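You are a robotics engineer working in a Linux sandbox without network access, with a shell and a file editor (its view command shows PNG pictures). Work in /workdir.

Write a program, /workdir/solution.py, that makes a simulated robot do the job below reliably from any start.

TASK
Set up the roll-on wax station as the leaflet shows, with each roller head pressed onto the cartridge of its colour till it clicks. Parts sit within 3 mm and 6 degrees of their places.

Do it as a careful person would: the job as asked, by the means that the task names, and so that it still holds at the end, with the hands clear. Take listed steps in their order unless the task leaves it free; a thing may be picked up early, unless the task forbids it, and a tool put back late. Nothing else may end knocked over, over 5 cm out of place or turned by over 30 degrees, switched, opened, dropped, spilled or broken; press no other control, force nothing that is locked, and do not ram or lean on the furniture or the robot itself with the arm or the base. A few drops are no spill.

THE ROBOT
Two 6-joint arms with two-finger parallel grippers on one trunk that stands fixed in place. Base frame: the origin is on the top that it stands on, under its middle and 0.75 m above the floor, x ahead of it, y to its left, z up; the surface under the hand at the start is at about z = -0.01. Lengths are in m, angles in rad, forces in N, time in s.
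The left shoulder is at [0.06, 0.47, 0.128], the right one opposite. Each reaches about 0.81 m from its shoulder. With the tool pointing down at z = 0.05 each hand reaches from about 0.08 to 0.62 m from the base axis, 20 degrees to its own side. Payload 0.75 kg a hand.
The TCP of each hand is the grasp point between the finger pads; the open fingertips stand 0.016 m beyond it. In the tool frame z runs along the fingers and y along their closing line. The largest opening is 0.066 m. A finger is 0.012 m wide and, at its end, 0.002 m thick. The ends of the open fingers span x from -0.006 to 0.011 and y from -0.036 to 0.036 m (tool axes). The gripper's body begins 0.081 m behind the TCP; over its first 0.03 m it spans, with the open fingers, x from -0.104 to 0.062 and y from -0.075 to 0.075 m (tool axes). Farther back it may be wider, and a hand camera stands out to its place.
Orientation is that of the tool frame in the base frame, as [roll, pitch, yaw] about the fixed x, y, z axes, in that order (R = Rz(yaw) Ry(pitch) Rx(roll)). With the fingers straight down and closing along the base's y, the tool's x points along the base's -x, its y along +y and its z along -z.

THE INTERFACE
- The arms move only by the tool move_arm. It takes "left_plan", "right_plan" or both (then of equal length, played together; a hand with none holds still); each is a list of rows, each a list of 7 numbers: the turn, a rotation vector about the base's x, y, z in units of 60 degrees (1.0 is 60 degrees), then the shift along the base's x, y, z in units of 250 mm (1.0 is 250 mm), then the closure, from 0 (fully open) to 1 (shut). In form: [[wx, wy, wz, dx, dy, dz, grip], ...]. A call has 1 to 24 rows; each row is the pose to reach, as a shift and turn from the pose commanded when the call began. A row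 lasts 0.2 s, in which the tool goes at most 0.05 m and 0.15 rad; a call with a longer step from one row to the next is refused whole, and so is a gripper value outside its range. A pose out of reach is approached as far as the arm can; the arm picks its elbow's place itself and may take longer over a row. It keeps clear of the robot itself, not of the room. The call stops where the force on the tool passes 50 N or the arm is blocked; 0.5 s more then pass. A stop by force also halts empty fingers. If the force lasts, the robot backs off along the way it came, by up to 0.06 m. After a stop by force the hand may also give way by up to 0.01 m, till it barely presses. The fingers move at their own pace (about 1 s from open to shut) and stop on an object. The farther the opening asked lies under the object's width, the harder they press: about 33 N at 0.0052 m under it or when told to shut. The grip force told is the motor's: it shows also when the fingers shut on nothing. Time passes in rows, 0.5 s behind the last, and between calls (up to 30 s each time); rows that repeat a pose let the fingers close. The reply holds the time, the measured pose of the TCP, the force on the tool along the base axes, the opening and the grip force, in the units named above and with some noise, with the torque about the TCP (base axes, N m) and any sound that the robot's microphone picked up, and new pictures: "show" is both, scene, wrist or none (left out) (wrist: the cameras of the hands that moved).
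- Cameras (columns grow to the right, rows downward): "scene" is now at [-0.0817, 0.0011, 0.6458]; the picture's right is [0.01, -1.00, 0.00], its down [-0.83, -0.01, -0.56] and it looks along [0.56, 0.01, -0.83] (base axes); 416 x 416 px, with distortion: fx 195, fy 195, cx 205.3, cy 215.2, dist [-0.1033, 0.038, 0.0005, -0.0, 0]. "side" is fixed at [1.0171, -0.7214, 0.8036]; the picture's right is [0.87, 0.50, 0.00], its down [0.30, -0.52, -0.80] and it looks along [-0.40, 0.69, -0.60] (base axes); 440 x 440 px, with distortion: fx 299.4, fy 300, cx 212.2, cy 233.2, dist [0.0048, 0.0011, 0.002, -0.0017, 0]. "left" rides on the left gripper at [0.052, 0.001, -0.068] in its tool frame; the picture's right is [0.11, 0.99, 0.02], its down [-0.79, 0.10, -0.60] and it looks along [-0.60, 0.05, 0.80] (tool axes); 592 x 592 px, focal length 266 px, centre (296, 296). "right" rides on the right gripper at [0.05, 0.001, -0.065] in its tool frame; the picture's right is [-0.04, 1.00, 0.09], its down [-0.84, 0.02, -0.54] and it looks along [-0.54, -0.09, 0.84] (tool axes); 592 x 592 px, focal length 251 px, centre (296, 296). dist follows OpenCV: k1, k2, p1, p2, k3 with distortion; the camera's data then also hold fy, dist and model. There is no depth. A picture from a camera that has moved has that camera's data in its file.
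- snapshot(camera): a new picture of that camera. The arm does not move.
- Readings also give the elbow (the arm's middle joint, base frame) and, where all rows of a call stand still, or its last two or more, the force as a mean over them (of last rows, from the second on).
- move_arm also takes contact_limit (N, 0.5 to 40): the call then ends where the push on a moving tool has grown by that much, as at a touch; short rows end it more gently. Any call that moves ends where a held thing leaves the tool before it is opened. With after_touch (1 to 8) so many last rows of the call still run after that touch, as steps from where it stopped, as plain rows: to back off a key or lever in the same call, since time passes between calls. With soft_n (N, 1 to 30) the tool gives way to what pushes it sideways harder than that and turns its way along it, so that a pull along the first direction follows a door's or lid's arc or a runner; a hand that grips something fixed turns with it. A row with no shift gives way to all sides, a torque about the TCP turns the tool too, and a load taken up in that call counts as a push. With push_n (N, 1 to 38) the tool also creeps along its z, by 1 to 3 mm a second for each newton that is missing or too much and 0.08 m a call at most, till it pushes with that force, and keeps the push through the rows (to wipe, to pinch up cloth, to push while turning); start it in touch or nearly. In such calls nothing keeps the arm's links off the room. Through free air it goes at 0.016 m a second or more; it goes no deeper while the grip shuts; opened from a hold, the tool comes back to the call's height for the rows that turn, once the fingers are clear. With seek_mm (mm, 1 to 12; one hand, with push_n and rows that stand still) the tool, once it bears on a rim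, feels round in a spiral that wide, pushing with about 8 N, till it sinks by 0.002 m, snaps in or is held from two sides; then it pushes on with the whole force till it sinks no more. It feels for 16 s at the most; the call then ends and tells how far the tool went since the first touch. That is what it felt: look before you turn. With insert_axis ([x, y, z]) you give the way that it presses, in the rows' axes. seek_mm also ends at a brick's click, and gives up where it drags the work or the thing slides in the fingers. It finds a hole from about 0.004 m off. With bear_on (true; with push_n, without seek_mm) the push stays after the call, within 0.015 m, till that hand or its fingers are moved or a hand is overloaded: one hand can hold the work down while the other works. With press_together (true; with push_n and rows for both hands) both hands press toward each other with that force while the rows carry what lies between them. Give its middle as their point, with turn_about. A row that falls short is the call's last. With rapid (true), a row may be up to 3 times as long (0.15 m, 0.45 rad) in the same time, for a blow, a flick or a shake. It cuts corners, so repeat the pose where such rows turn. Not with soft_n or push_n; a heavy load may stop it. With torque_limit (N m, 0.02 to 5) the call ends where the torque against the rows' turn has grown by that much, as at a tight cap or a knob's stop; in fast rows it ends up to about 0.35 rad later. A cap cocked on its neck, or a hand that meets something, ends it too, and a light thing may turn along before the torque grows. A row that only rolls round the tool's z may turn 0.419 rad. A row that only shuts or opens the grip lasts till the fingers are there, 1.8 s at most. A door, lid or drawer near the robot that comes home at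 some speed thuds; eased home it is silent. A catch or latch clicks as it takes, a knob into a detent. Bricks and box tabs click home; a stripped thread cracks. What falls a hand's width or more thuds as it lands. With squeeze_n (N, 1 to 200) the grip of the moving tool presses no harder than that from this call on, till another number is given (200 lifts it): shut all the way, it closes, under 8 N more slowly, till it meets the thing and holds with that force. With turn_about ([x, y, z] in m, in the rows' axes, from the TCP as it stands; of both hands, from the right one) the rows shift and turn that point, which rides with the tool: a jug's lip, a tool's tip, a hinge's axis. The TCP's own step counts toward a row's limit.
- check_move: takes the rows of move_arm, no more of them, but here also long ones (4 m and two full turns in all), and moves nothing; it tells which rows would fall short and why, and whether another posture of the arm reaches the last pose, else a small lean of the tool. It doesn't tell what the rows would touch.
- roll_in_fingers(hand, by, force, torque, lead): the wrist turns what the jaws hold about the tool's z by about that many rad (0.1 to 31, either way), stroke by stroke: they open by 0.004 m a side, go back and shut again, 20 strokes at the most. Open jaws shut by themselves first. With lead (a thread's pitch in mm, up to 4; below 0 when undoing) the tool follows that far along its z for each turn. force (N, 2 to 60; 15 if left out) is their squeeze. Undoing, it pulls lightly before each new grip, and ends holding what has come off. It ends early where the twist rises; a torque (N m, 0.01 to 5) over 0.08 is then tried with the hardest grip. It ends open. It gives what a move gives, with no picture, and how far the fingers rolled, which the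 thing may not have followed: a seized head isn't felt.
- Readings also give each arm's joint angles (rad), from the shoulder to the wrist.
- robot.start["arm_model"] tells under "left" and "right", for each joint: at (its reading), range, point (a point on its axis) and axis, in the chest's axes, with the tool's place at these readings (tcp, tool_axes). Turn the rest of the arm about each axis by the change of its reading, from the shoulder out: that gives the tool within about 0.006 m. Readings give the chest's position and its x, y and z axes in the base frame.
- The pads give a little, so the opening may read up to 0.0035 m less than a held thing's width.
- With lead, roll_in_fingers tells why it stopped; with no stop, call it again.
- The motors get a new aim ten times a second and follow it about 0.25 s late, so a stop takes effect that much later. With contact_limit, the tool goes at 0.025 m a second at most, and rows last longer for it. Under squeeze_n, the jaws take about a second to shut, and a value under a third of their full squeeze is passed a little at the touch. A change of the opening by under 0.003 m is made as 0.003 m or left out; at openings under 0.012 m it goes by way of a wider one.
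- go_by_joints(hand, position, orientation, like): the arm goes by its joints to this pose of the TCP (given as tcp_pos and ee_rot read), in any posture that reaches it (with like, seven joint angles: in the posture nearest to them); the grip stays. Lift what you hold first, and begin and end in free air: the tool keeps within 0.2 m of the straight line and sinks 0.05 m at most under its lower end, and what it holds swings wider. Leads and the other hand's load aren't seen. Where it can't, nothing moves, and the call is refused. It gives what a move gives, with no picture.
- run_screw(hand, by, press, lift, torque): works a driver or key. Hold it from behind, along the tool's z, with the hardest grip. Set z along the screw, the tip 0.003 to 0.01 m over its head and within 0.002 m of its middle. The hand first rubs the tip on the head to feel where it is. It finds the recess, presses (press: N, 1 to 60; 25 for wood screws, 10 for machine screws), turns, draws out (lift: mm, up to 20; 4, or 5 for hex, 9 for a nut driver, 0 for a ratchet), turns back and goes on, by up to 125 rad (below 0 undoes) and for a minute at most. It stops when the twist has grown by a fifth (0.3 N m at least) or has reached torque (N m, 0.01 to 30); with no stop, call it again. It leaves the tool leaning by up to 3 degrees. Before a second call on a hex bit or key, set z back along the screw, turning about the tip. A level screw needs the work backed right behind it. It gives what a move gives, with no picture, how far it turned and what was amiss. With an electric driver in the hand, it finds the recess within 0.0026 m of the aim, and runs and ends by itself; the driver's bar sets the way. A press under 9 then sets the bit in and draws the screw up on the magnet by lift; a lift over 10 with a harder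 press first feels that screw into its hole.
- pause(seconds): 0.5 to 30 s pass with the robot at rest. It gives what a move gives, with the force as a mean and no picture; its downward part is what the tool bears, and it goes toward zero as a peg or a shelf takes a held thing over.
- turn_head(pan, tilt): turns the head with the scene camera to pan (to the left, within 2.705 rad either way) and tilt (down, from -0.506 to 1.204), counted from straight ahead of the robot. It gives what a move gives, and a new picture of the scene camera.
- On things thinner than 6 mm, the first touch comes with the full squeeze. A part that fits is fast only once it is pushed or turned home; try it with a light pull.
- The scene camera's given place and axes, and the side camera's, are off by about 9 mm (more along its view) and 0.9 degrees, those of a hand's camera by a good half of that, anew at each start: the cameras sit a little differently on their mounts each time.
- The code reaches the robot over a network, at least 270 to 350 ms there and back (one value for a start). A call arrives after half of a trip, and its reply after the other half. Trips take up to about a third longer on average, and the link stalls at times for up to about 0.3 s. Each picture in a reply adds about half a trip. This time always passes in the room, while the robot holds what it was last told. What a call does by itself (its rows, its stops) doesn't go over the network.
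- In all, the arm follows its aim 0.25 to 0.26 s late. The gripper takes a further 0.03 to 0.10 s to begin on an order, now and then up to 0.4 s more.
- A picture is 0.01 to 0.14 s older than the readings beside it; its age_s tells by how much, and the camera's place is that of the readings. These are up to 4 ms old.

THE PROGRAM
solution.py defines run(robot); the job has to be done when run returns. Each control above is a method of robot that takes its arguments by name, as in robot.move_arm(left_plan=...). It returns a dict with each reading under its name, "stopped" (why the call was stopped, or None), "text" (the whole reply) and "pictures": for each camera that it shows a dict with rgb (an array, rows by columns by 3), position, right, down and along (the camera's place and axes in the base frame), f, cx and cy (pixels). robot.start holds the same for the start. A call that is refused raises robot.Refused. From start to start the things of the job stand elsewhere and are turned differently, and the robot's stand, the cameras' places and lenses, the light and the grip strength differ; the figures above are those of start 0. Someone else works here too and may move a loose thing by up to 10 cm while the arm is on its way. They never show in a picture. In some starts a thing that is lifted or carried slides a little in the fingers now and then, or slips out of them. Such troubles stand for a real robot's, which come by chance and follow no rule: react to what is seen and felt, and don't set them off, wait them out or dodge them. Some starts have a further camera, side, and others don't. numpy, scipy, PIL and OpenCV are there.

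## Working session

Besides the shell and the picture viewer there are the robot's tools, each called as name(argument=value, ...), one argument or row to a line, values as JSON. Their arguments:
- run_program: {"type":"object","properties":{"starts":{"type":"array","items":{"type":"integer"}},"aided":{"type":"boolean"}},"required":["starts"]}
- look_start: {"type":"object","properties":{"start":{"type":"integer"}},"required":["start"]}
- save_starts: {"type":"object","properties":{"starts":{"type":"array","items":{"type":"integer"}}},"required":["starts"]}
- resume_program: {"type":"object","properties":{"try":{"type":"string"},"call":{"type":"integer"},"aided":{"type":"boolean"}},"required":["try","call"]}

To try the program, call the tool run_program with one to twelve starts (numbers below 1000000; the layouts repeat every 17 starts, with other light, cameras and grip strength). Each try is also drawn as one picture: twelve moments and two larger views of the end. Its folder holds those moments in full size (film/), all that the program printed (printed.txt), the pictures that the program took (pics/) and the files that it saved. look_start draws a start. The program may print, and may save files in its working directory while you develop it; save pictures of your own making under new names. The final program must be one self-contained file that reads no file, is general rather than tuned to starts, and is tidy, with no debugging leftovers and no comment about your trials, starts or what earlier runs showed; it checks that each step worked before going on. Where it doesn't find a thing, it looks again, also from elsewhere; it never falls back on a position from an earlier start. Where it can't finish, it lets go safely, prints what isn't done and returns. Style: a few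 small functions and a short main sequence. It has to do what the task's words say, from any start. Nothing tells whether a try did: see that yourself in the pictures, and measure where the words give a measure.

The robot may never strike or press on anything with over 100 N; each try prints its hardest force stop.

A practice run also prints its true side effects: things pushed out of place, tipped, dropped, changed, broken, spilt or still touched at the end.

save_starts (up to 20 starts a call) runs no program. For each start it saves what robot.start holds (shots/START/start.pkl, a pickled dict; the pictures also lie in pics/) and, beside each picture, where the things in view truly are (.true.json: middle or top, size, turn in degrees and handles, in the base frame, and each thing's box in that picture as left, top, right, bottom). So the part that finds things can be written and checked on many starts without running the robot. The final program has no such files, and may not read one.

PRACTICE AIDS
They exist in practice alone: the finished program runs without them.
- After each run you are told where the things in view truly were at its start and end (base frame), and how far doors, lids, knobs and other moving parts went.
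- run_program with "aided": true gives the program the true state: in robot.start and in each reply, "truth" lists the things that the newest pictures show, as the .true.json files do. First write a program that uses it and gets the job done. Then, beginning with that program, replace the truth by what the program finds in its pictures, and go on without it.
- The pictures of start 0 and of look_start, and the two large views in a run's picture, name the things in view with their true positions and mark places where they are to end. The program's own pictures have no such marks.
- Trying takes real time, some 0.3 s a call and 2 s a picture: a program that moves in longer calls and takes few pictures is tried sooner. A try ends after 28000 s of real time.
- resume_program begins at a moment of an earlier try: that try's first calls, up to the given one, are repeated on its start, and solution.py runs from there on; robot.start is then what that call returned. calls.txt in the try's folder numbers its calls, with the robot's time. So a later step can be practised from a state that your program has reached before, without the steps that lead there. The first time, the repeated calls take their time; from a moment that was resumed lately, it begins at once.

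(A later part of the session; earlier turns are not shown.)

```bash
cd /workdir; ls -R runs/003_start0; cat runs/003_start0/calls.txt | cut -c1-300; head -c 7000 runs/003_start0/printed.txt | cut -c1-600
```

```text
runs/003_start0:
calls.txt
film
film.png
pics
printed.txt
solution.py

runs/003_start0/film:
00_0s.png
01_0s.png
02_8s.png
03_8s.png
04_14s.png
05_14s.png
06_19s.png
07_19s.png
08_22s.png
09_22s.png
10_22s.png
11_22s.png

runs/003_start0/pics:
000_left.json
000_left.png
000_right.json
000_right.png
000_scene.json
000_scene.png
000_side.json
000_side.png
002_left.json
002_left.png
004_left.json
004_left.png
009_right.json
009_right.png
012_right.json
012_right.png
014_right.json
014_right.png
016_right.json
016_right.png
019_right.json
019_right.png
020_scene.json
020_scene.png
1 2.5 s move_arm
2 2.9 s snapshot
3 4.3 s move_arm
4 4.6 s snapshot
5 7.5 s move_arm
6 9.6 s move_arm
7 11.7 s move_arm
8 12.0 s snapshot
9 13.6 s move_arm
10 14.0 s snapshot
11 15.6 s move_arm
12 16.0 s snapshot
13 18.4 s move_arm
14 18.8 s snapshot
15 20.6 s move_arm
16 21.0 s snapshot
17 21.5 s snapshot
/workdir/runs/003_start0 2 ['Refused', 'start']
[{'name': 'wax strip carton', 'centre': [0.298, 0.307, 0.045], 'size': [0.072, 0.017, 0.095], 'yaw': 95.0, 'tilt': 0, 'foot_top_z': [-0.002, 0.093]}, {'name': 'roll-on warmer', 'centre': [0.398, 0.446, 0.038], 'size': [0.062, 0.036, 0.095], 'yaw': 159.0, 'tilt': 0, 'foot_top_z': [-0.01, 0.085]}, {'name': 'honey wax cartridge', 'centre': [0.521, -0.344, 0.05], 'size': [0.049, 0.023, 0.104], 'yaw': 42.0, 'tilt': 0, 'foot_top_z': [-0.002, 0.102]}, {'name': 'roller cover', 'centre': [0.347, 0.213, 0.024], 'size': [0.056, 0.03, 0.053], 'yaw': 130.0, 'tilt': 0, 'foot_top_z': [-0.002, 0.051]}, {'name
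goal [0.45, 0.1, 0.27] [3.14159265 1.04719755 2.96705973] 1.680659532546997
time: 2.5
left_tcp_pos: [0.4509, 0.1032, 0.2666]
left_ee_rot: [3.13, 1.04, 2.958]
left_wrist_force: [-1.2, 1.7, -0.1]
left_moment: [0.01, 0.04, -0.02]
left_grip_width: 0.066
left_grasp_force: 0.1
left_joint angles: [0.991, 0.162, 0.0, 1.564, -0.995, 0.852, 1.285]
left_elbow: [0.1191, 0.38, 0.414]
right_tcp_pos: [0.3939, -0.4706, 0.2014]
right_ee_rot: [-3.142, -0.023, 3.133]
right_wrist_force: [-1.7, -0.1, -0.1]
right_moment: [-0.01, -0.07, -0.04]
right_grip_width: 0.066
right_grasp_force: 0.2
right_joint angles: [-0.002, -0.065, 0.0, 1.737, 0.0, 1.492, 0.005]
right_elbow: [0.1, -0.4701, 0.4309]
left joints allow a turn about the tool's z of: [4.363, -1.745]
chest position: [-0.0001, -0.0, 0.128]
chest axes: [[1.0, 0.0, 0.0], [0.0, 1.0, 0.0], [0.0, 0.0, 1.0]]
head pan, tilt: [0.014, 0.976]
snap 1.0397214889526367 dict_keys(['stopped', 'text', 'taken', 'truth', 'pictures']) taken
goal [0.48, 0.1, 0.2] [3.14159265 1.04719755 2.96705973] 0.9617395401000977
time: 4.3
left_tcp_pos: [0.4769, 0.0958, 0.2038]
left_ee_rot: [-3.131, 1.056, 2.967]
left_wrist_force: [0.6, -0.2, 1.7]
left_moment: [0.01, 0.01, 0.01]
left_grip_width: 0.066
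left_grasp_force: 0.0
left_joint angles: [0.948, 0.272, 0.0, 1.635, -1.166, 0.712, 1.499]
left_elbow: [0.1411, 0.3581, 0.401]
right_tcp_pos: [0.3939, -0.4706, 0.2014]
right_ee_rot: [-3.142, -0.023, 3.133]
right_wrist_force: [-1.5, 0.1, -0.2]
right_moment: [-0.02, -0.02, 0.0]
right_grip_width: 0.066
right_grasp_force: 0.1
right_joint angles: [-0.002, -0.065, 0.0, 1.737, 0.0, 1.492, 0.005]
right_elbow: [0.1, -0.4701, 0.4309]
left joints allow a turn about the tool's z of: [4.538, -1.571]
chest position: [-0.0001, -0.0, 0.128]
chest axes: [[1.0, 0.0, 0.0], [0.0, 1.0, 0.0], [0.0, 0.0, 1.0]]
head pan, tilt: [0.014, 0.976]
snap 0.7745094299316406 dict_keys(['stopped', 'text', 'taken', 'truth', 'pictures']) taken
goal [0.36, 0.33, 0.25] [3.14159265 0.         3.14159265] 2.044966697692871
time: 7.5
left_tcp_pos: [0.3622, 0.3299, 0.2445]
left_ee_rot: [3.126, -0.01, -3.136]
left_wrist_force: [0.9, -0.7, -2.3]
left_moment: [0.01, -0.01, 0.1]
left_grip_width: 0.066
left_grasp_force: 0.0
left_joint angles: [0.44, -0.075, 0.0, 1.604, -0.009, 1.63, 0.443]
left_elbow: [0.0931, 0.454, 0.432]
right_tcp_pos: [0.3939, -0.4706, 0.2014]
right_ee_rot: [-3.142, -0.023, 3.133]
right_wrist_force: [-0.7, 0.0, -1.1]
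right_moment: [0.05, -0.04, 0.0]
right_grip_width: 0.066
right_grasp_force: 0.1
right_joint angles: [-0.002, -0.065, 0.0, 1.737, 0.0, 1.492, 0.005]
right_elbow: [0.1, -0.4701, 0.4309]
left joints allow a turn about the tool's z of: [3.491, -2.618]
chest position: [-0.0001, -0.0, 0.128]
chest axes: [[1.0, 0.0, 0.0], [0.0, 1.0, 0.0], [0.0, 0.0, 1.0]]
head pan, tilt: [0.014, 0.976]
goal [0.4, -0.3, 0.27] [-3.14159265  0.52359878 -2.96705973] 1.660144567489624
time: 9.6
left_tcp_pos: [0.3611, 0.33, 0.2447]
left_ee_rot: [3.126, -0.016, -3.137]
left_wrist_force: [0.7, 0.3, -2.3]
left_moment: [0.04, -0.05, 0.04]
left_grip_width: 0.066
left_grasp_force: 0.1
left_joint angles: [0.44, -0.075, 0.0, 1.604, -0.007, 1.635, 0.443]
left_elbow: [0.0931, 0.454, 0.432]
right_tcp_pos: [0.4012, -0.3026, 0.2632]
right_ee_rot: [-3.126, 0.508, -2.963]
right_wrist_force: [0.9, 0.2, -0.7]
right_moment: [-0.05, 0.05, 0.0]
right_grip_width: 0.066
right_grasp_force: 0.0
right_joint angles: [0.56, -0.23, 0.0, 1.789, -0.218, 1.122, 0.435]
right_elbow: [0.0511, -0.4759, 0.4341]
right joints allow a turn about the tool's z of: [2.618, -3.491]
chest position: [-0.0001, -0.0, 0.128]
chest axes: [[1.0, 0.0, 0.0], [0.0, 1.0, 0.0], [0.0, 0.0, 1.0]]
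head pan, tilt: [0.014, 0.976]
goal [0.52, -0.1, 0.27] [-3.14159265  1.13446401 -3.05432619] 1.421867847442627
time: 11.7
left_tcp_pos: [0.361, 0.33, 0.2447]
left_ee_rot: [3.126, -0.016, -3.137]
left_wrist_force: [0.3, -0.2, -1.6]
left_moment: [0.01, -0.06, 0.06]
left_grip_width: 0.066
left_grasp_force: 0.0
left_joint angles: [0.44, -0.075, 0.0, 1.604, -0.007, 1.635, 0.443]
left_elbow: [0.0931, 0.454, 0.432]
right_tcp_pos: [0.5204, -0.1025, 0.2665]
right_ee_rot: [-3.117, 1.138, -3.026]
right_wrist_force: [-2.1, -3.5, -1.7]
right_moment: [-0.02, 0.04, -0.09]
right_grip_width: 0.066
right_grasp_force: 0.1
right_joint angles: [0.899, 0.325, 0.0, 1.391, -1.11, 0.822, 1.344]
right_elbow: [0.1551, -0.3511, 0.3931]
right joints allow a turn about the tool's z of: [1.571, -4.363]
chest position: [-0.0001, -0.0, 0.128]
chest axes: [[1.0, 0.0, 0.0], [0.0, 1.0, 0.0], [0.0, 0.0, 1.0]]
head pan, tilt: [0.014, 0.976]
snap 0.7798211574554443 dict_keys(['stopped', 'text', 'taken', 'truth', 'pictures']) taken
goal [0.53, -0.12, 0.15] [-3.14159265  0.95993109 
```

View /workdir/runs/003_start0/film.png

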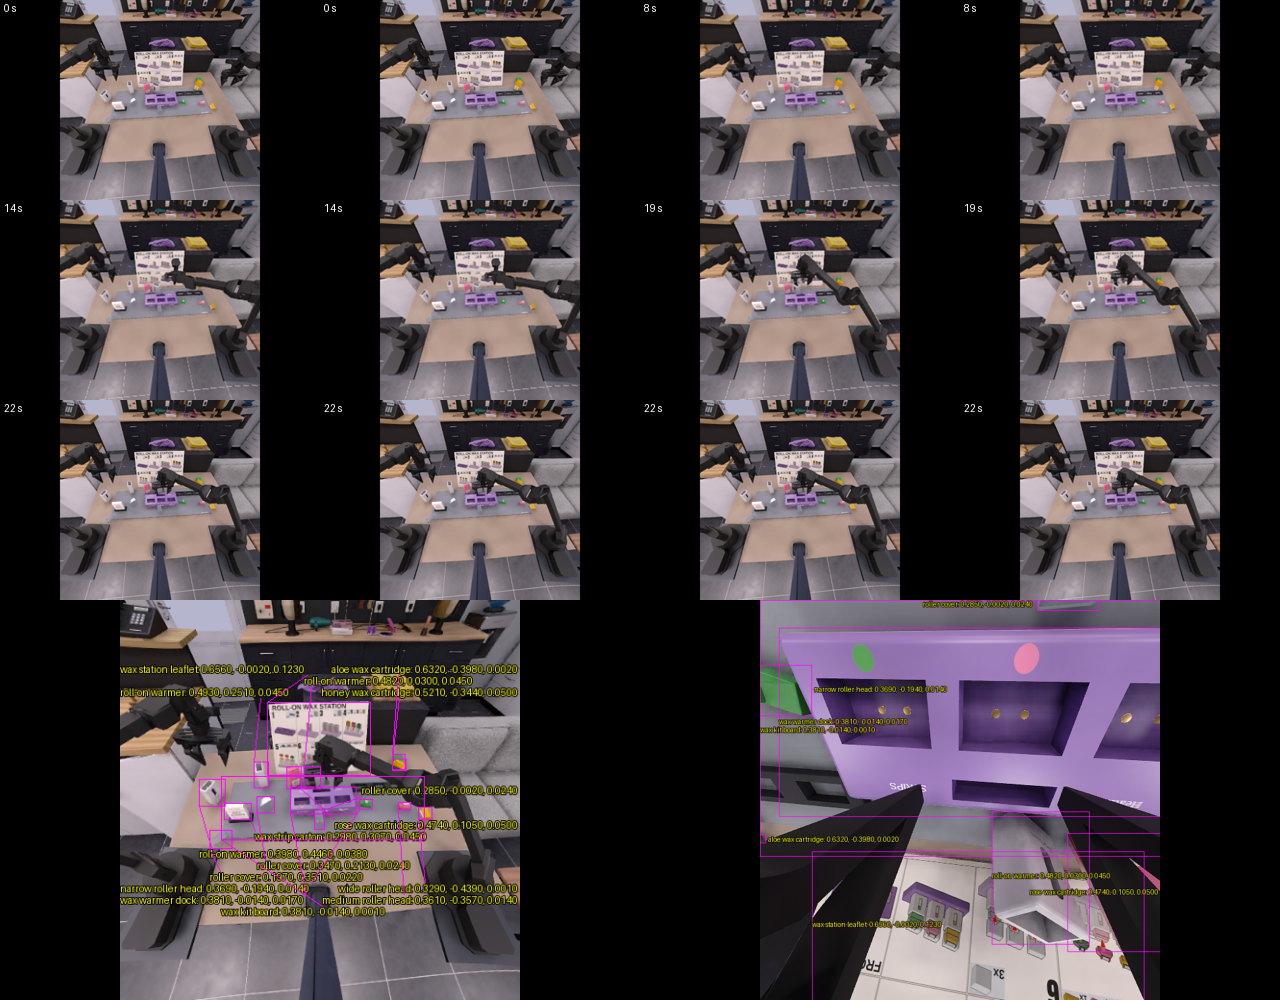

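```bash
cd /workdir; cat > mont.py <<'E'
import sys,cv2,numpy as np
# usage: mont.py out cols scale [rot] files
out,cols,sc=sys.argv[1],int(sys.argv[2]),float(sys.argv[3]); fs=sys.argv[4:]
rot=fs[0]=='rot'
if rot: fs=fs[1:]
ims=[]
for f in fs:
    im=cv2.imread(f)
    if rot and ('left' in f or 'right' in f): im=im[::-1,::-1]
    S=int(592*sc); im=cv2.resize(im,(S,S),interpolation=cv2.INTER_CUBIC if S>im.shape[0] else cv2.INTER_AREA)
    cv2.putText(im,f.split('/')[-1][:-4],(3,14),0,0.5,(0,255,255),1); ims.append(im)
while len(ims)%cols: ims.append(ims[0]*0)
cv2.imwrite(out,np.vstack([np.hstack(ims[i:i+cols]) for i in range(0,len(ims),cols)]))
E
P=runs/003_start0/pics; python3 mont.py v/a.png 3 1 rot $P/002_left.png $P/004_left.png $P/009_right.png $P/012_right.png $P/014_right.png $P/016_right.png
```

```text
(no output)
```

View /workdir/v/a.png

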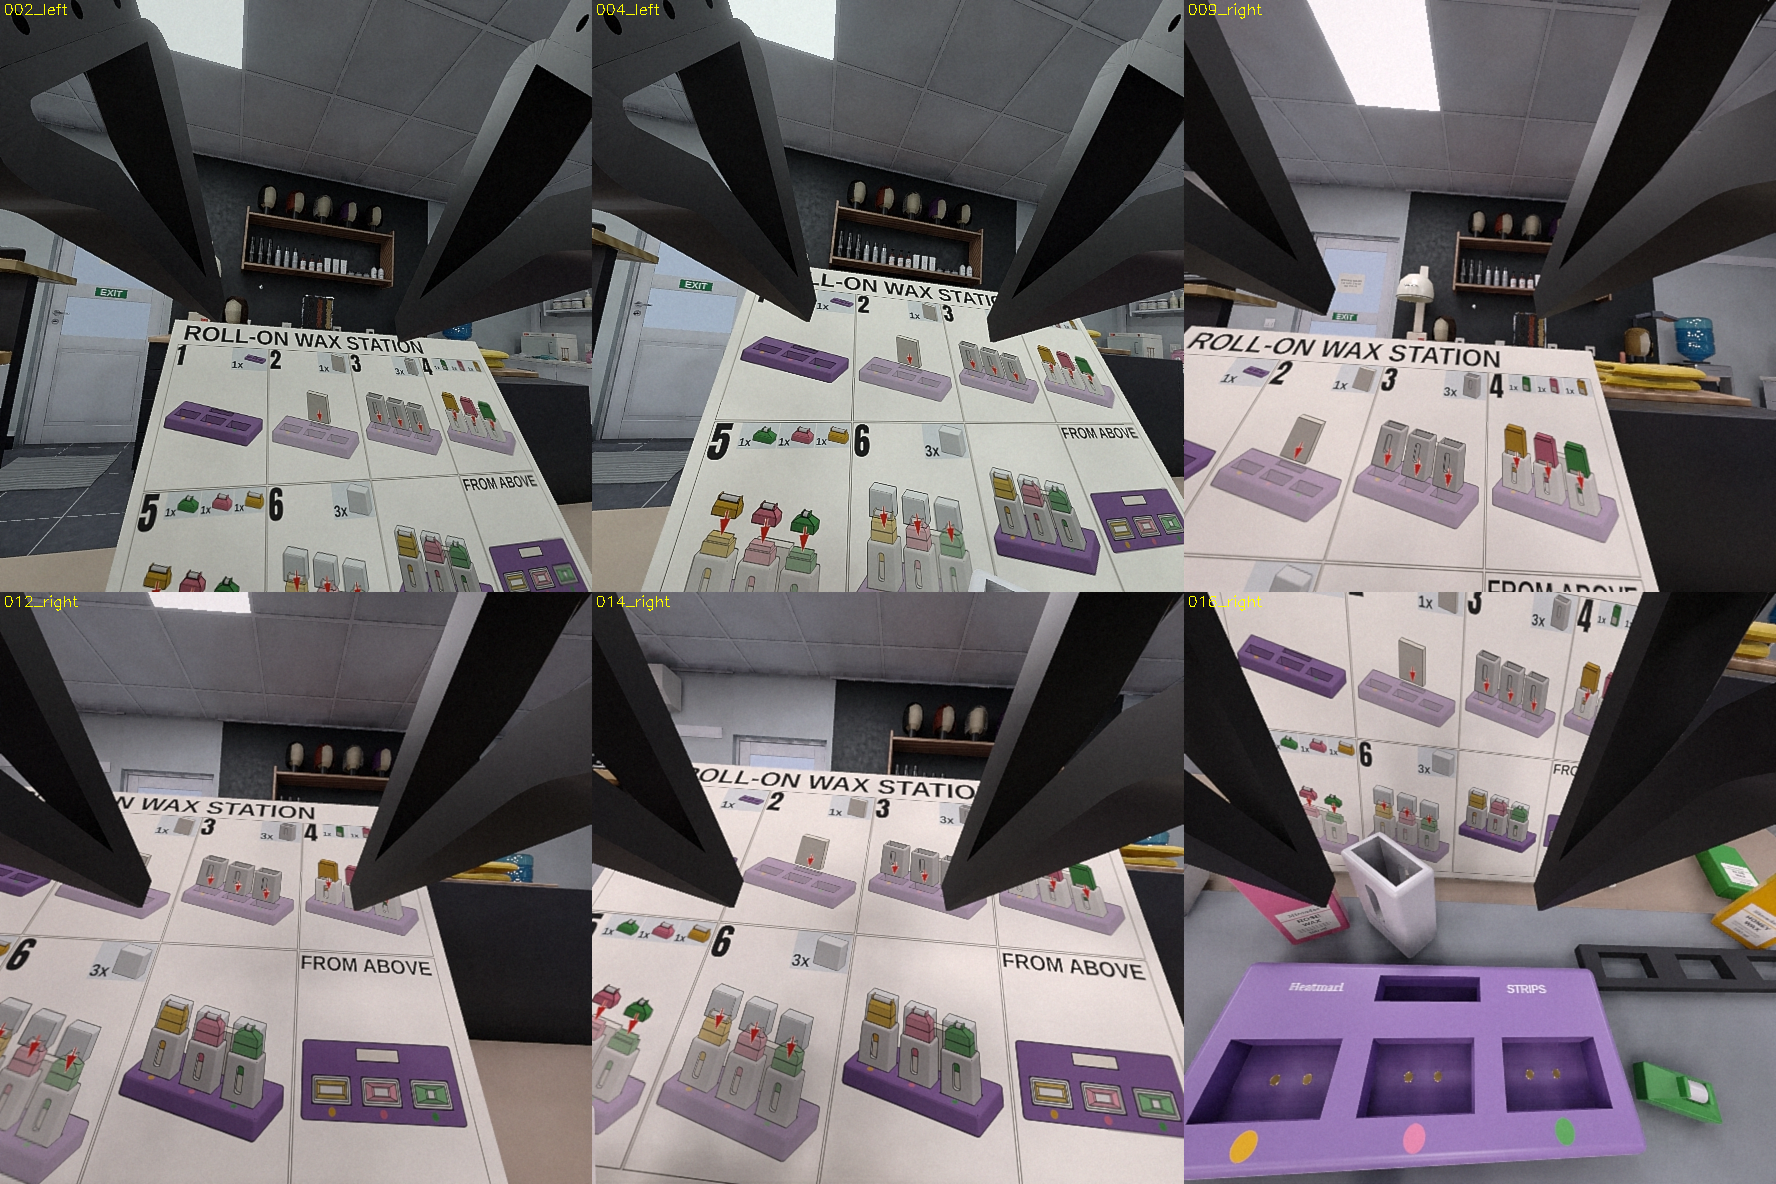

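```bash
cd /workdir; mkdir -p dev; cat > dev/kin.py <<'E'
import numpy as np, pickle, time
from scipy.spatial.transform import Rotation as Rot
SIDE={'left':1,'right':-1}
def rot(v): return Rot.from_rotvec(v).as_matrix()
def Rx(a): c,s=np.cos(a),np.sin(a); return np.array([[1,0,0],[0,c,-s],[0,s,c]])
def Ry(a): c,s=np.cos(a),np.sin(a); return np.array([[c,0,s],[0,1,0],[-s,0,c]])
def Rz(a): c,s=np.cos(a),np.sin(a); return np.array([[c,-s,0],[s,c,0],[0,0,1]])
def pose(R=np.eye(3),p=(0,0,0)):
    T=np.eye(4);T[:3,:3]=R;T[:3,3]=p;return T
inv=np.linalg.inv
def rv(R): return Rot.from_matrix(R[:3,:3]).as_rotvec()
DOWN=np.diag([-1.,1,-1])
UP=np.hypot(0.05955,0.3);BEND=np.arctan2(0.05955,0.3);FORE=0.3;HAND=0.19975
LO=np.array([-3.054,-1.815,0.22,-3.054,-1.83,-3.054]);HI=np.array([3.054,1.2217,3.1,3.054,2.199,3.054])
def shoulder(h): return np.array([0.06,0.47*SIDE[h],0.128])
def chain(h,q):
    R1=Rz(q[0]);R2=R1@Ry(q[1]);R3=R2@Ry(q[2]);R4=R3@Rz(q[3]);R5=R4@Ry(q[4]);R6=R5@Rz(q[5])
    s=shoulder(h);e=s+R2@[0.05955,0,0.3];w=e+R3[:,2]*FORE
    return pose(R6,w+R6[:,2]*HAND),np.array([s,s,e,w,w,w]),np.array([R1[:,2],R1[:,1],R1[:,1],R3[:,2],R4[:,1],R5[:,2]])
def fk(h,q): return chain(h,q)[0]
def jac(h,q):
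    T,P,A=chain(h,q); return np.vstack([np.cross(A,T[:3,3]-P).T,A.T])
def ik(h,T):
    w=T[:3,3]-T[:3,2]*HAND-shoulder(h);d=np.linalg.norm(w)
    c=(d*d-UP*UP-FORE*FORE)/(2*UP*FORE)
    if abs(c)>1: return None
    b=np.arccos(c);q0=np.arctan2(w[1],w[0])
    q1=np.arctan2(np.hypot(w[0],w[1]),w[2])-np.arctan2(FORE*np.sin(b),UP+FORE*np.cos(b))-BEND
    q2=b+BEND
    M=(Rz(q0)@Ry(q1+q2)).T@T[:3,:3]
    return np.array([q0,q1,q2,np.arctan2(M[1,2],M[0,2]),np.arccos(np.clip(M[2,2],-1,1)),np.arctan2(M[2,1],-M[2,0])])
def ok(h,T,m=0.05):
    q=ik(h,T); return q is not None and (q>LO+m).all() and (q<HI-m).all()
def read(r,h): return pose(Rot.from_euler('xyz',r[h+'_ee_rot']).as_matrix(),r[h+'_tcp_pos'])
def readq(r,h):
    q=np.array(r[h+'_joint angles'])[[0,1,3,4,5,6]]; return q*[-SIDE[h],1,1,-SIDE[h],1,-SIDE[h]]
def campose(p):
    R=np.array([p['right'],p['down'],p['along']]).T;u,_,v=np.linalg.svd(R);return pose(u@v,p['position'])
class Bot:
    def __init__(s,robot):
        s.robot=robot;s.r=robot.start;s.cmd={h:read(s.r,h) for h in SIDE};s.g={h:0. for h in SIDE};s.log=[];s.pics=[]
    def rows(s,h,Ts):
        C=s.cmd[h]
        return [list(rv(T[:3,:3]@C[:3,:3].T)/np.radians(60))+list((T[:3,3]-C[:3,3])/0.25)+[s.g[h]] for T in Ts]
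    def play(s,h,Ts,**k):
        for i in range(0,len(Ts),24):
            part=Ts[i:i+24]
            s.r=s.robot.move_arm(**{h+'_plan':s.rows(h,part)},**k);s.cmd[h]=part[-1]
            s.log.append((h,part,{a:b for a,b in s.r.items() if a!='pictures'}))
            if s.r['stopped'] or 'out of reach' in s.r['text']: print(s.r['text'])
        return s.r
    def goj(s,h,T,**k):
        a,b=ik(h,s.cmd[h]),ik(h,T);n=1
        while True:
            Ts=[fk(h,a+(b-a)*i/n) for i in range(n+1)]
            if all(np.linalg.norm(A[:3,3]-B[:3,3])<0.048 and np.linalg.norm(rv(inv(A)@B))<0.145 for A,B in zip(Ts,Ts[1:])): break
            n+=1
        return s.play(h,Ts[1:],**k)
    def snap(s,c):
        r=s.robot.snapshot(camera=c);p=dict(r['pictures'][c]);p['cam']=c;p['r']={a:b for a,b in s.r.items() if a!='pictures'};p['truth']=r.get('truth');p['n']=len(s.log)
        s.pics.append(p);return p
    def save(s): pickle.dump((s.log,s.pics,s.robot.start),open('log.pkl','wb'))
E
cat > solution.py <<'E'
import sys; sys.path.insert(0,'/workdir/dev')
from kin import *
def run(robot):
    b=Bot(robot);rng=np.random.default_rng(1);t0=time.time()
    print('t',time.time())
    park={h:pose(DOWN,[0.3,0.5*SIDE[h],0.28]) for h in SIDE}
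    for h in SIDE:
        print(readq(b.r,h),ik(h,read(b.r,h)))
        r=robot.go_by_joints(hand=h,position=list(park[h][:3,3]),orientation=[np.pi,0,np.pi]);b.r=r;b.cmd[h]=park[h]
    print(r['text'])
    print(robot.check_move(left_plan=[[0,0,0,3,0,0,0]]))
    b.snap('scene')
    for h in SIDE:
        n=0;s=SIDE[h]
        while n<40:
            near=n>=20
            p=[rng.uniform(0.22,0.46),s*(rng.uniform(-0.08,0.2) if not near else rng.uniform(0.1,0.5)),rng.uniform(0.15,0.26)]
            T=pose(rot([*rng.normal(0,0.3,2),0])@Rz(-s*0.6+rng.uniform(-1.6,1.6))@DOWN,p)
            if not ok(h,T,0.1) or T[2,2]>-0.75: continue
            a,c=ik(h,b.cmd[h]),ik(h,T)
            if abs(a-c).max()>1.3 or min(fk(h,a+(c-a)*t)[2,3] for t in np.linspace(0,1,10))<0.145: continue
            b.goj(h,T);b.play(h,[T]);b.snap(h);n+=1
        b.goj(h,park[h])
    b.save();print('t',time.time(),time.time()-t0)
E
```

```text
(no output)
```

run_program(
  starts=[0,8,11],
  aided=true,
)

```text
start 0: the program ran to its end; ended at 322 s after 246 calls; force stops 0; side effects: none; picture: runs/004_start0/film.png
truly, at the start (base frame, m): wax strip carton middle [0.298, 0.307, 0.045], turned 95.0 degrees; roll-on warmer middle [0.398, 0.446, 0.038], turned 159.0 degrees; honey wax cartridge middle [0.521, -0.344, 0.05], turned 42.0 degrees; roller cover middle [0.347, 0.213, 0.024], turned 130.0 degrees; roll-on warmer middle [0.493, 0.251, 0.045], turned -163.0 degrees; rose wax cartridge middle [0.474, 0.105, 0.05], turned -60.0 degrees; roller cover middle [0.197, 0.351, 0.022], turned 127.0 degrees; roll-on warmer middle [0.482, 0.03, 0.045], turned 54.0 degrees; aloe wax cartridge middle [0.632, -0.398, 0.002], turned 81.0 degrees; roller cover middle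 [0.285, -0.002, 0.024], turned 7.0 degrees; wide roller head middle [0.329, -0.439, 0.001], turned -172.0 degrees; medium roller head middle [0.361, -0.357, 0.014], turned 95.0 degrees; narrow roller head middle [0.369, -0.194, 0.014], turned 78.0 degrees; wax warmer dock middle [0.381, -0.014, 0.017], turned -85.0 degrees; wax kit board middle [0.381, -0.014, 0.001], turned -85.0 degrees
truly, at the end (base frame, m): wax strip carton middle [0.298, 0.307, 0.045], turned 95.0 degrees; roll-on warmer middle [0.398, 0.446, 0.038], turned 159.0 degrees; honey wax cartridge middle [0.521, -0.344, 0.05], turned 42.0 degrees; roller cover middle [0.347, 0.213, 0.024], turned 130.0 degrees; roll-on warmer middle [0.493, 0.251, 0.045], turned -163.0 degrees; rose wax cartridge middle [0.474, 0.105, 0.05], turned -60.0 degrees; roller cover middle [0.197, 0.351, 0.022], turned 127.0 degrees; roll-on warmer middle [0.482, 0.03, 0.045], turned 54.0 degrees; aloe wax cartridge middle [0.632, -0.398, 0.002], turned 81.0 degrees; roller cover middle [0.285, -0.002, 0.024], turned 7.0 degrees; wide roller head middle [0.329, -0.439, 0.001], turned -172.0 degrees; medium roller head middle [0.361, -0.357, 0.014], turned 95.0 degrees; narrow roller head middle [0.369, -0.194, 0.014], turned 78.0 degrees
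st position: [-0.0001, -0.0, 0.128]
chest axes: [[1.0, 0.0, 0.0], [0.0, 1.0, 0.0], [0.0, 0.0, 1.0]]
head pan, tilt: [0.014, 0.976]
{'stopped': None, 'text': 'left hand would fall short: row 1 (row 1: joint 5 at its end (1 is at the shoulder); short by 0.497 m and 0.0 rad; no clear posture reaches the last pose from here)', 'left hand would fall short': 'row 1 (row 1: joint 5 at its end (1 is at the shoulder); short by 0.497 m and 0.0 rad; no clear posture reaches the last pose from here)', 'truth': [{'name': 'wax strip carton', 'centre': [0.298, 0.307, 0.045], 'size': [0.072, 0.017, 0.095], 'yaw': 95.0, 'tilt': 0, 'foot_top_z': [-0.002, 0.093]}, {'name': 'roll-on warmer', 'centre': [0.398, 0.446, 0.038], 'size': [0.062, 0.036, 0.095], 'yaw': 159.0, 'tilt': 0, 'foot_top_z': [-0.01, 0.085]}, {'name': 'honey wax cartridge', 'centre': [0.521, -0.344, 0.05], 'size': [0.049, 0.023, 0.104], 'yaw': 42.0, 'tilt': 0, 'foot_top_z': [-0.002, 0.102]}, {'name': 'roller cover', 'centre': [0.347, 0.213, 0.024], 'size': [0.056, 0.03, 0.053], 'yaw': 130.0, 'tilt': 0, 'foot_top_z': [-0.002, 0.051]}, {'name': 'roll-on warmer', 'centre': [0.493, 0.251, 0.045], 'size': [0.062, 0.036, 0.095], 'yaw': -163.0, 'tilt': 0, 'foot_top_z': [-0.002, 0.093]}, {'name': 'rose wax cartridge', 'centre': [0.474, 0.105, 0.05], 'size': [0.049, 0.023, 0.104], 'yaw': -60.0, 'tilt': 0, 'foot_top_z': [-0.002, 0.102]}, {'name': 'roller cover', 'centre': [0.197, 0.351, 0.022], 'size': [0.056, 0.03, 0.053], 'yaw': 127.0, 'tilt': 13, 'foot_top_z': [-0.01, 0.054]}, {'name': 'roll-on warmer', 'centre': [0.482, 0.03, 0.045], 'size': [0.062, 0.036, 0.095], 'yaw': 54.0, 'tilt': 0, 'foot_top_z': [-0.002, 0.093]}, {'name': 'aloe wax cartridge', 'centre': [0.632, -0.398, 0.002], 'size': [0.049, 0.023, 0.104], 'yaw': 81.0, 'tilt':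 90, 'foot_top_z': [-0.01, 0.013]}, {'name': 'roller cover', 'centre': [0.285, -0.002, 0.024], 'size': [0.056, 0.03, 0.053], 'yaw': 7.0, 'tilt': 0, 'foot_top_z': [-0.002, 0.051]}, {'name': 'wide roller head', 'centre': [0.329, -0.439, 0.001], 'size': [0.049, 0.023, 0.031], 'yaw': -172.0, 'tilt': 109, 'foot_top_z': [-0.015, 0.017]}, {'name': 'medium roller head', 'centre': [0.361, -0.357, 0.014], 'size': [0.049, 0.023, 0.031], 'yaw': 95.0, 'tilt': 0, 'foot_top_z': [-0.002, 0.029]}, {'name': 'narrow roller head', 'centre': [0.369, -0.194, 0.014], 'size': [0.049, 0.023, 0.031], 'yaw': 78.0, 'tilt': 0, 'foot_top_z': [-0.002, 0.029]}], 'pictures': {}}
t 1799049795.0312626 304.81827092170715

start 8: the program ran to its end; ended at 315 s after 246 calls; force stops 0; side effects: none; picture: runs/004_start8/film.png
truly, at the start (base frame, m): wax strip carton middle [0.25, 0.296, 0.053], turned 96.0 degrees; roll-on warmer middle [0.418, 0.406, 0.05], turned -110.0 degrees; honey wax cartridge middle [0.482, -0.161, 0.058], turned -130.0 degrees; roller cover middle [0.286, 0.21, 0.032], turned 93.0 degrees; roll-on warmer middle [0.54, 0.271, 0.015], turned -117.0 degrees; rose wax cartridge middle [0.4, -0.375, 0.058], turned -105.0 degrees; roller cover middle [0.217, 0.19, 0.032], turned -84.0 degrees; roll-on warmer middle [0.45, -0.016, 0.053], turned -109.0 degrees; aloe wax cartridge middle [0.52, -0.404, 0.058], turned 31.0 degrees; roller cover middle [0.215, -0.094, 0.032], turned 96.0 degrees; wide roller head middle [0.334, -0.455, 0.009], turned -177.0 degrees; medium roller head middle [0.326, -0.221, 0.021], turned 106.0 degrees; narrow roller head middle [0.33, -0.4, 0.021], turned 91.0 degrees; wax warmer dock middle [0.341, -0.032, 0.024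], turned -84.0 degrees; wax kit board middle [0.341, -0.032, 0.007], turned -84.0 degrees; wax station leaflet middle [0.609, -0.006, 0.129], turned -84.0 degrees
truly, at the end (base frame, m): wax strip carton middle [0.25, 0.296, 0.053], turned 96.0 degrees; roll-on warmer middle [0.418, 0.406, 0.05], turned -110.0 degrees; honey wax cartridge middle [0.482, -0.161, 0.058], turned -130.0 degrees; roller cover middle [0.286, 0.21, 0.032], turned 93.0 degrees; roll-on warmer middle [0.54, 0.271, 0.015], turned -117.0 degrees; rose wax cartridge middle [0.4, -0.375, 0.058], turned -105.0 degrees; roller cover middle [0.217, 0.19, 0.032], turned -84.0 degrees; roll-on warmer middle [0.45, -0.016, 0.053], turned -109.0 degrees; aloe wax cartridge middle [0.52, -0.404, 0.058], turned 31.0 degrees; roller cover middle [0.215, -0.094, 0.032], turned 96.0 degrees; wide roller head middle [0.334, -0.455, 0.009], turned -177.0 degrees; medium roller head middle [0.326, -0.221, 0.021], turned 106.0 degrees; narrow roller head middle [0.33, -0.4, 0.021], turned 91.0 degrees
9]
chest position: [0.0001, -0.0001, 0.1281]
chest axes: [[1.0, -0.0001, 0.0], [0.0001, 1.0, 0.0], [0.0, 0.0, 1.0]]
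head pan, tilt: [-0.042, 0.829]
{'stopped': None, 'text': 'left hand would fall short: row 1 (row 1: joint 5 at its end (1 is at the shoulder); short by 0.497 m and 0.0 rad; no clear posture reaches the last pose from here)', 'left hand would fall short': 'row 1 (row 1: joint 5 at its end (1 is at the shoulder); short by 0.497 m and 0.0 rad; no clear posture reaches the last pose from here)', 'truth': [{'name': 'wax strip carton', 'centre': [0.25, 0.296, 0.053], 'size': [0.074, 0.017, 0.097], 'yaw': 96.0, 'tilt': 0, 'foot_top_z': [0.004, 0.102]}, {'name': 'roll-on warmer', 'centre': [0.418, 0.406, 0.05], 'size': [0.064, 0.037, 0.097], 'yaw': -110.0, 'tilt': 9, 'foot_top_z': [-0.004, 0.104]}, {'name': 'honey wax cartridge', 'centre': [0.482, -0.161, 0.058], 'size': [0.05, 0.023, 0.107], 'yaw': -130.0, 'tilt': 0, 'foot_top_z': [0.004, 0.111]}, {'name': 'roller cover', 'centre': [0.286, 0.21, 0.032], 'size': [0.057, 0.03, 0.054], 'yaw': 93.0, 'tilt': 0, 'foot_top_z': [0.004, 0.059]}, {'name': 'roll-on warmer', 'centre': [0.54, 0.271, 0.015], 'size': [0.064, 0.037, 0.097], 'yaw': -117.0, 'tilt': 90, 'foot_top_z': [-0.003, 0.034]}, {'name': 'rose wax cartridge', 'centre': [0.4, -0.375, 0.058], 'size': [0.05, 0.023, 0.107], 'yaw': -105.0, 'tilt': 0, 'foot_top_z': [0.004, 0.111]}, {'name': 'roller cover', 'centre': [0.217, 0.19, 0.032], 'size': [0.057, 0.03, 0.054], 'yaw': -84.0, 'tilt': 0, 'foot_top_z': [0.004, 0.059]}, {'name': 'roll-on warmer', 'centre': [0.45, -0.016, 0.053], 'size': [0.064, 0.037, 0.097], 'yaw': -109.0, 'tilt': 0, 'foot_top_z': [0.004, 0.102]}, {'name': 'aloe wax cartridge', 'centre': [0.52, -0.404, 0.058], 'size': [0.05, 0.023, 0.107], 'yaw': 31.0, 'tilt': 0, 'foot_top_z': [0.004, 0.111]}, {'name': 'roller cover', 'centre': [0.215, -0.094, 0.032], 'size':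 [0.057, 0.03, 0.054], 'yaw': 96.0, 'tilt': 0, 'foot_top_z': [0.004, 0.059]}, {'name': 'wide roller head', 'centre': [0.334, -0.455, 0.009], 'size': [0.05, 0.023, 0.032], 'yaw': -177.0, 'tilt': 86, 'foot_top_z': [-0.003, 0.022]}, {'name': 'medium roller head', 'centre': [0.326, -0.221, 0.021], 'size': [0.05, 0.023, 0.032], 'yaw': 106.0, 'tilt': 0, 'foot_top_z': [0.004, 0.037]}, {'name': 'narrow roller head', 'centre': [0.33, -0.4, 0.021], 'size': [0.05, 0.023, 0.032], 'yaw': 91.0, 'tilt': 0, 'foot_top_z': [0.004, 0.037]}], 'pictures': {}}
t 1799049794.412557 304.4793326854706

start 11: the program ran to its end; ended at 327 s after 246 calls; force stops 0; side effects: none; picture: runs/004_start11/film.png
truly, at the start (base frame, m): wax strip carton middle [0.33, 0.296, 0.045], turned 84.0 degrees; roll-on warmer middle [0.504, 0.228, 0.045], turned -176.0 degrees; honey wax cartridge middle [0.451, -0.329, 0.05], turned -74.0 degrees; roller cover middle [0.351, 0.185, 0.024], turned -96.0 degrees; roll-on warmer middle [0.61, 0.314, 0.008], turned -95.0 degrees; rose wax cartridge middle [0.523, -0.139, 0.037], turned 84.0 degrees; roller cover middle [0.278, 0.201, 0.024], turned -96.0 degrees; roll-on warmer middle [0.469, -0.032, 0.045], turned -110.0 degrees; aloe wax cartridge middle [0.388, -0.478, 0.042], turned 82.0 degrees; roller cover middle [0.137, -0.071, 0.017], turned -168.0 degrees; wide roller head middle [0.297, -0.202, 0.014], turned -102.0 degrees; medium roller head middle [0.213, -0.457, 0.001], turned -139.0 degrees; narrow roller head middle [0.288, -0.301, 0.014], turned -92.0 degrees; wax warmer dock middle [0.355, -0.035, 0.017], turned -96.0 degrees; wax kit board middle [0.355, -0.035, 0.001], turned -96.0 degrees; wax station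 leaflet middle [0.624, -0.062, 0.123], turned -96.0 degrees
truly, at the end (base frame, m): wax strip carton middle [0.33, 0.296, 0.045], turned 84.0 degrees; roll-on warmer middle [0.504, 0.228, 0.045], turned -176.0 degrees; honey wax cartridge middle [0.451, -0.329, 0.05], turned -74.0 degrees; roller cover middle [0.351, 0.185, 0.024], turned -96.0 degrees; roll-on warmer middle [0.61, 0.314, 0.008], turned -95.0 degrees; rose wax cartridge middle [0.523, -0.139, 0.037], turned 84.0 degrees; roller cover middle [0.278, 0.201, 0.024], turned -96.0 degrees; roll-on warmer middle [0.469, -0.032, 0.045], turned -110.0 degrees; aloe wax cartridge middle [0.388, -0.478, 0.042], turned 82.0 degrees; roller cover middle [0.137, -0.071, 0.017], turned -168.0 degrees; wide roller head middle [0.297, -0.202, 0.014], turned -102.0 degrees; medium roller head middle [0.213, -0.457, 0.001], turned -139.0 degrees; narrow roller head middle [0.288, -0.301, 0.014], turned -92.0 degrees
.0001, 0.0, 0.1279]
chest axes: [[1.0, -0.0001, 0.0], [0.0001, 1.0, 0.0], [0.0, 0.0, 1.0]]
head pan, tilt: [-0.164, 1.082]
{'stopped': None, 'text': 'left hand would fall short: row 1 (row 1: joint 5 at its end (1 is at the shoulder); short by 0.497 m and 0.0 rad; no clear posture reaches the last pose from here)', 'left hand would fall short': 'row 1 (row 1: joint 5 at its end (1 is at the shoulder); short by 0.497 m and 0.0 rad; no clear posture reaches the last pose from here)', 'truth': [{'name': 'wax strip carton', 'centre': [0.33, 0.296, 0.045], 'size': [0.072, 0.017, 0.095], 'yaw': 84.0, 'tilt': 0, 'foot_top_z': [-0.002, 0.093]}, {'name': 'roll-on warmer', 'centre': [0.504, 0.228, 0.045], 'size': [0.063, 0.036, 0.095], 'yaw': -176.0, 'tilt': 0, 'foot_top_z': [-0.002, 0.093]}, {'name': 'honey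 wax cartridge', 'centre': [0.451, -0.329, 0.05], 'size': [0.049, 0.023, 0.104], 'yaw': -74.0, 'tilt': 0, 'foot_top_z': [-0.002, 0.102]}, {'name': 'roller cover', 'centre': [0.351, 0.185, 0.024], 'size': [0.056, 0.03, 0.053], 'yaw': -96.0, 'tilt': 0, 'foot_top_z': [-0.002, 0.051]}, {'name': 'roll-on warmer', 'centre': [0.61, 0.314, 0.008], 'size': [0.063, 0.036, 0.095], 'yaw': -95.0, 'tilt': 90, 'foot_top_z': [-0.01, 0.026]}, {'name': 'rose wax cartridge', 'centre': [0.523, -0.139, 0.037], 'size': [0.049, 0.023, 0.104], 'yaw': 84.0, 'tilt': 38, 'foot_top_z': [-0.011, 0.085]}, {'name': 'roller cover', 'centre': [0.278, 0.201, 0.024], 'size': [0.056, 0.03, 0.053], 'yaw': -96.0, 'tilt': 0, 'foot_top_z': [-0.002, 0.051]}, {'name': 'roll-on warmer', 'centre': [0.469, -0.032, 0.045], 'size': [0.063, 0.036, 0.095], 'yaw': -110.0, 'tilt': 0, 'foot_top_z': [-0.002, 0.093]}, {'name': 'aloe wax cartridge', 'centre': [0.388, -0.478, 0.042], 'size': [0.049, 0.023, 0.104], 'yaw': 82.0, 'tilt': 0, 'foot_top_z': [-0.01, 0.095]}, {'name': 'roller cover', 'centre': [0.137, -0.071, 0.017], 'size': [0.056, 0.03, 0.053], 'yaw': -168.0, 'tilt': 0, 'foot_top_z': [-0.01, 0.043]}, {'name': 'wide roller head', 'centre': [0.297, -0.202, 0.014], 'size': [0.049, 0.023, 0.031], 'yaw': -102.0, 'tilt': 0, 'foot_top_z': [-0.002, 0.029]}, {'name': 'medium roller head', 'centre': [0.213, -0.457, 0.001], 'size': [0.049, 0.023, 0.031], 'yaw': -139.0, 'tilt': 109, 'foot_top_z': [-0.015, 0.017]}, {'name': 'narrow roller head', 'centre': [0.288, -0.301, 0.014], 'size': [0.049, 0.023, 0.031], 'yaw': -92.0, 'tilt': 0, 'foot_top_z': [-0.002, 0.029]}], 'pictures': {}}
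t 1799049814.9649131 312.572988986969
```

```bash
cd /workdir; df -h . | tail -1; du -sh runs/004_start0; head -c 2200 runs/004_start0/printed.txt; P=runs/004_start8/pics; ls $P/*.png | wc -l; python3 mont.py v/a.png 4 0.8 rot $(ls $P/*left.png | sed -n '22~2p' | head -8) $(ls $P/*right.png | sed -n '24~4p' | head -4)
```

```text
/dev/vda        252G  1.8G   80G   3% /
132M	runs/004_start0
t 1799049490.2129934
[-0.511 -0.028  1.494 -0.     1.698 -0.508] [-5.12665905e-01 -2.86125788e-02  1.49446443e+00  4.81439440e-04
  1.69662054e+00 -5.08922484e-01]
[-0.002 -0.065  1.737  0.     1.492  0.005] [-2.12954546e-03 -6.47612008e-02  1.73615311e+00  5.57653382e-04
  1.49319765e+00  6.41816994e-03]
time: 3.0
left_tcp_pos: [0.3016, 0.4989, 0.2759]
left_ee_rot: [-3.141, -0.016, 3.14]
left_wrist_force: [1.8, -0.5, 0.5]
left_moment: [-0.04, -0.03, 0.04]
left_grip_width: 0.066
left_grasp_force: 0.1
left_joint angles: [-0.117, -0.36, 0.0, 1.777, -0.003, 1.74, -0.12]
left_elbow: [0.0099, 0.464, 0.43]
right_tcp_pos: [0.3027, -0.4989, 0.2764]
right_ee_rot: [3.14, -0.012, 3.141]
right_wrist_force: [2.4, 0.3, 2.3]
right_moment: [0.03, -0.02, -0.05]
right_grip_width: 0.066
right_grasp_force: 0.1
right_joint angles: [-0.119, -0.36, 0.0, 1.775, 0.0, 1.738, -0.12]
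right_elbow: [0.011, -0.4639, 0.4299]
chest position: [-0.0001, -0.0, 0.128]
chest axes: [[1.0, 0.0, 0.0], [0.0, 1.0, 0.0], [0.0, 0.0, 1.0]]
head pan, tilt: [0.014, 0.976]
{'stopped': None, 'text': 'left hand would fall short: row 1 (row 1: joint 5 at its end (1 is at the shoulder); short by 0.497 m and 0.0 rad; no clear posture reaches the last pose from here)', 'left hand would fall short': 'row 1 (row 1: joint 5 at its end (1 is at the shoulder); short by 0.497 m and 0.0 rad; no clear posture reaches the last pose from here)', 'truth': [{'name': 'wax strip carton', 'centre': [0.298, 0.307, 0.045], 'size': [0.072, 0.017, 0.095], 'yaw': 95.0, 'tilt': 0, 'foot_top_z': [-0.002, 0.093]}, {'name': 'roll-on warmer', 'centre': [0.398, 0.446, 0.038], 'size': [0.062, 0.036, 0.095], 'yaw': 159.0, 'tilt': 0, 'foot_top_z': [-0.01, 0.085]}, {'name': 'honey wax cartridge', 'centre': [0.521, -0.344, 0.05], 'size': [0.049, 0.023, 0.104], 'yaw': 42.0, 'tilt': 0, 'foot_top_z': [-0.002, 0.102]}, {'name': 'roller cover', 'centre': [0.347, 0.213, 0.024], 'size': [0.056, 0.03, 0.053], 'yaw': 130.0, 'tilt': 0, 'foot_top_z': [-0.002, 0.051]}, {'name': 'roll-on warmer', 'centre': [0.493, 0.251, 0.045], 'size': [0.062, 0.036, 0.095], 'yaw': -163.0, 'tilt': 0, 'foot_top_z': [-0.002, 0.093]}, {'name': 'rose wax cartridge', 'centre': [085
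```

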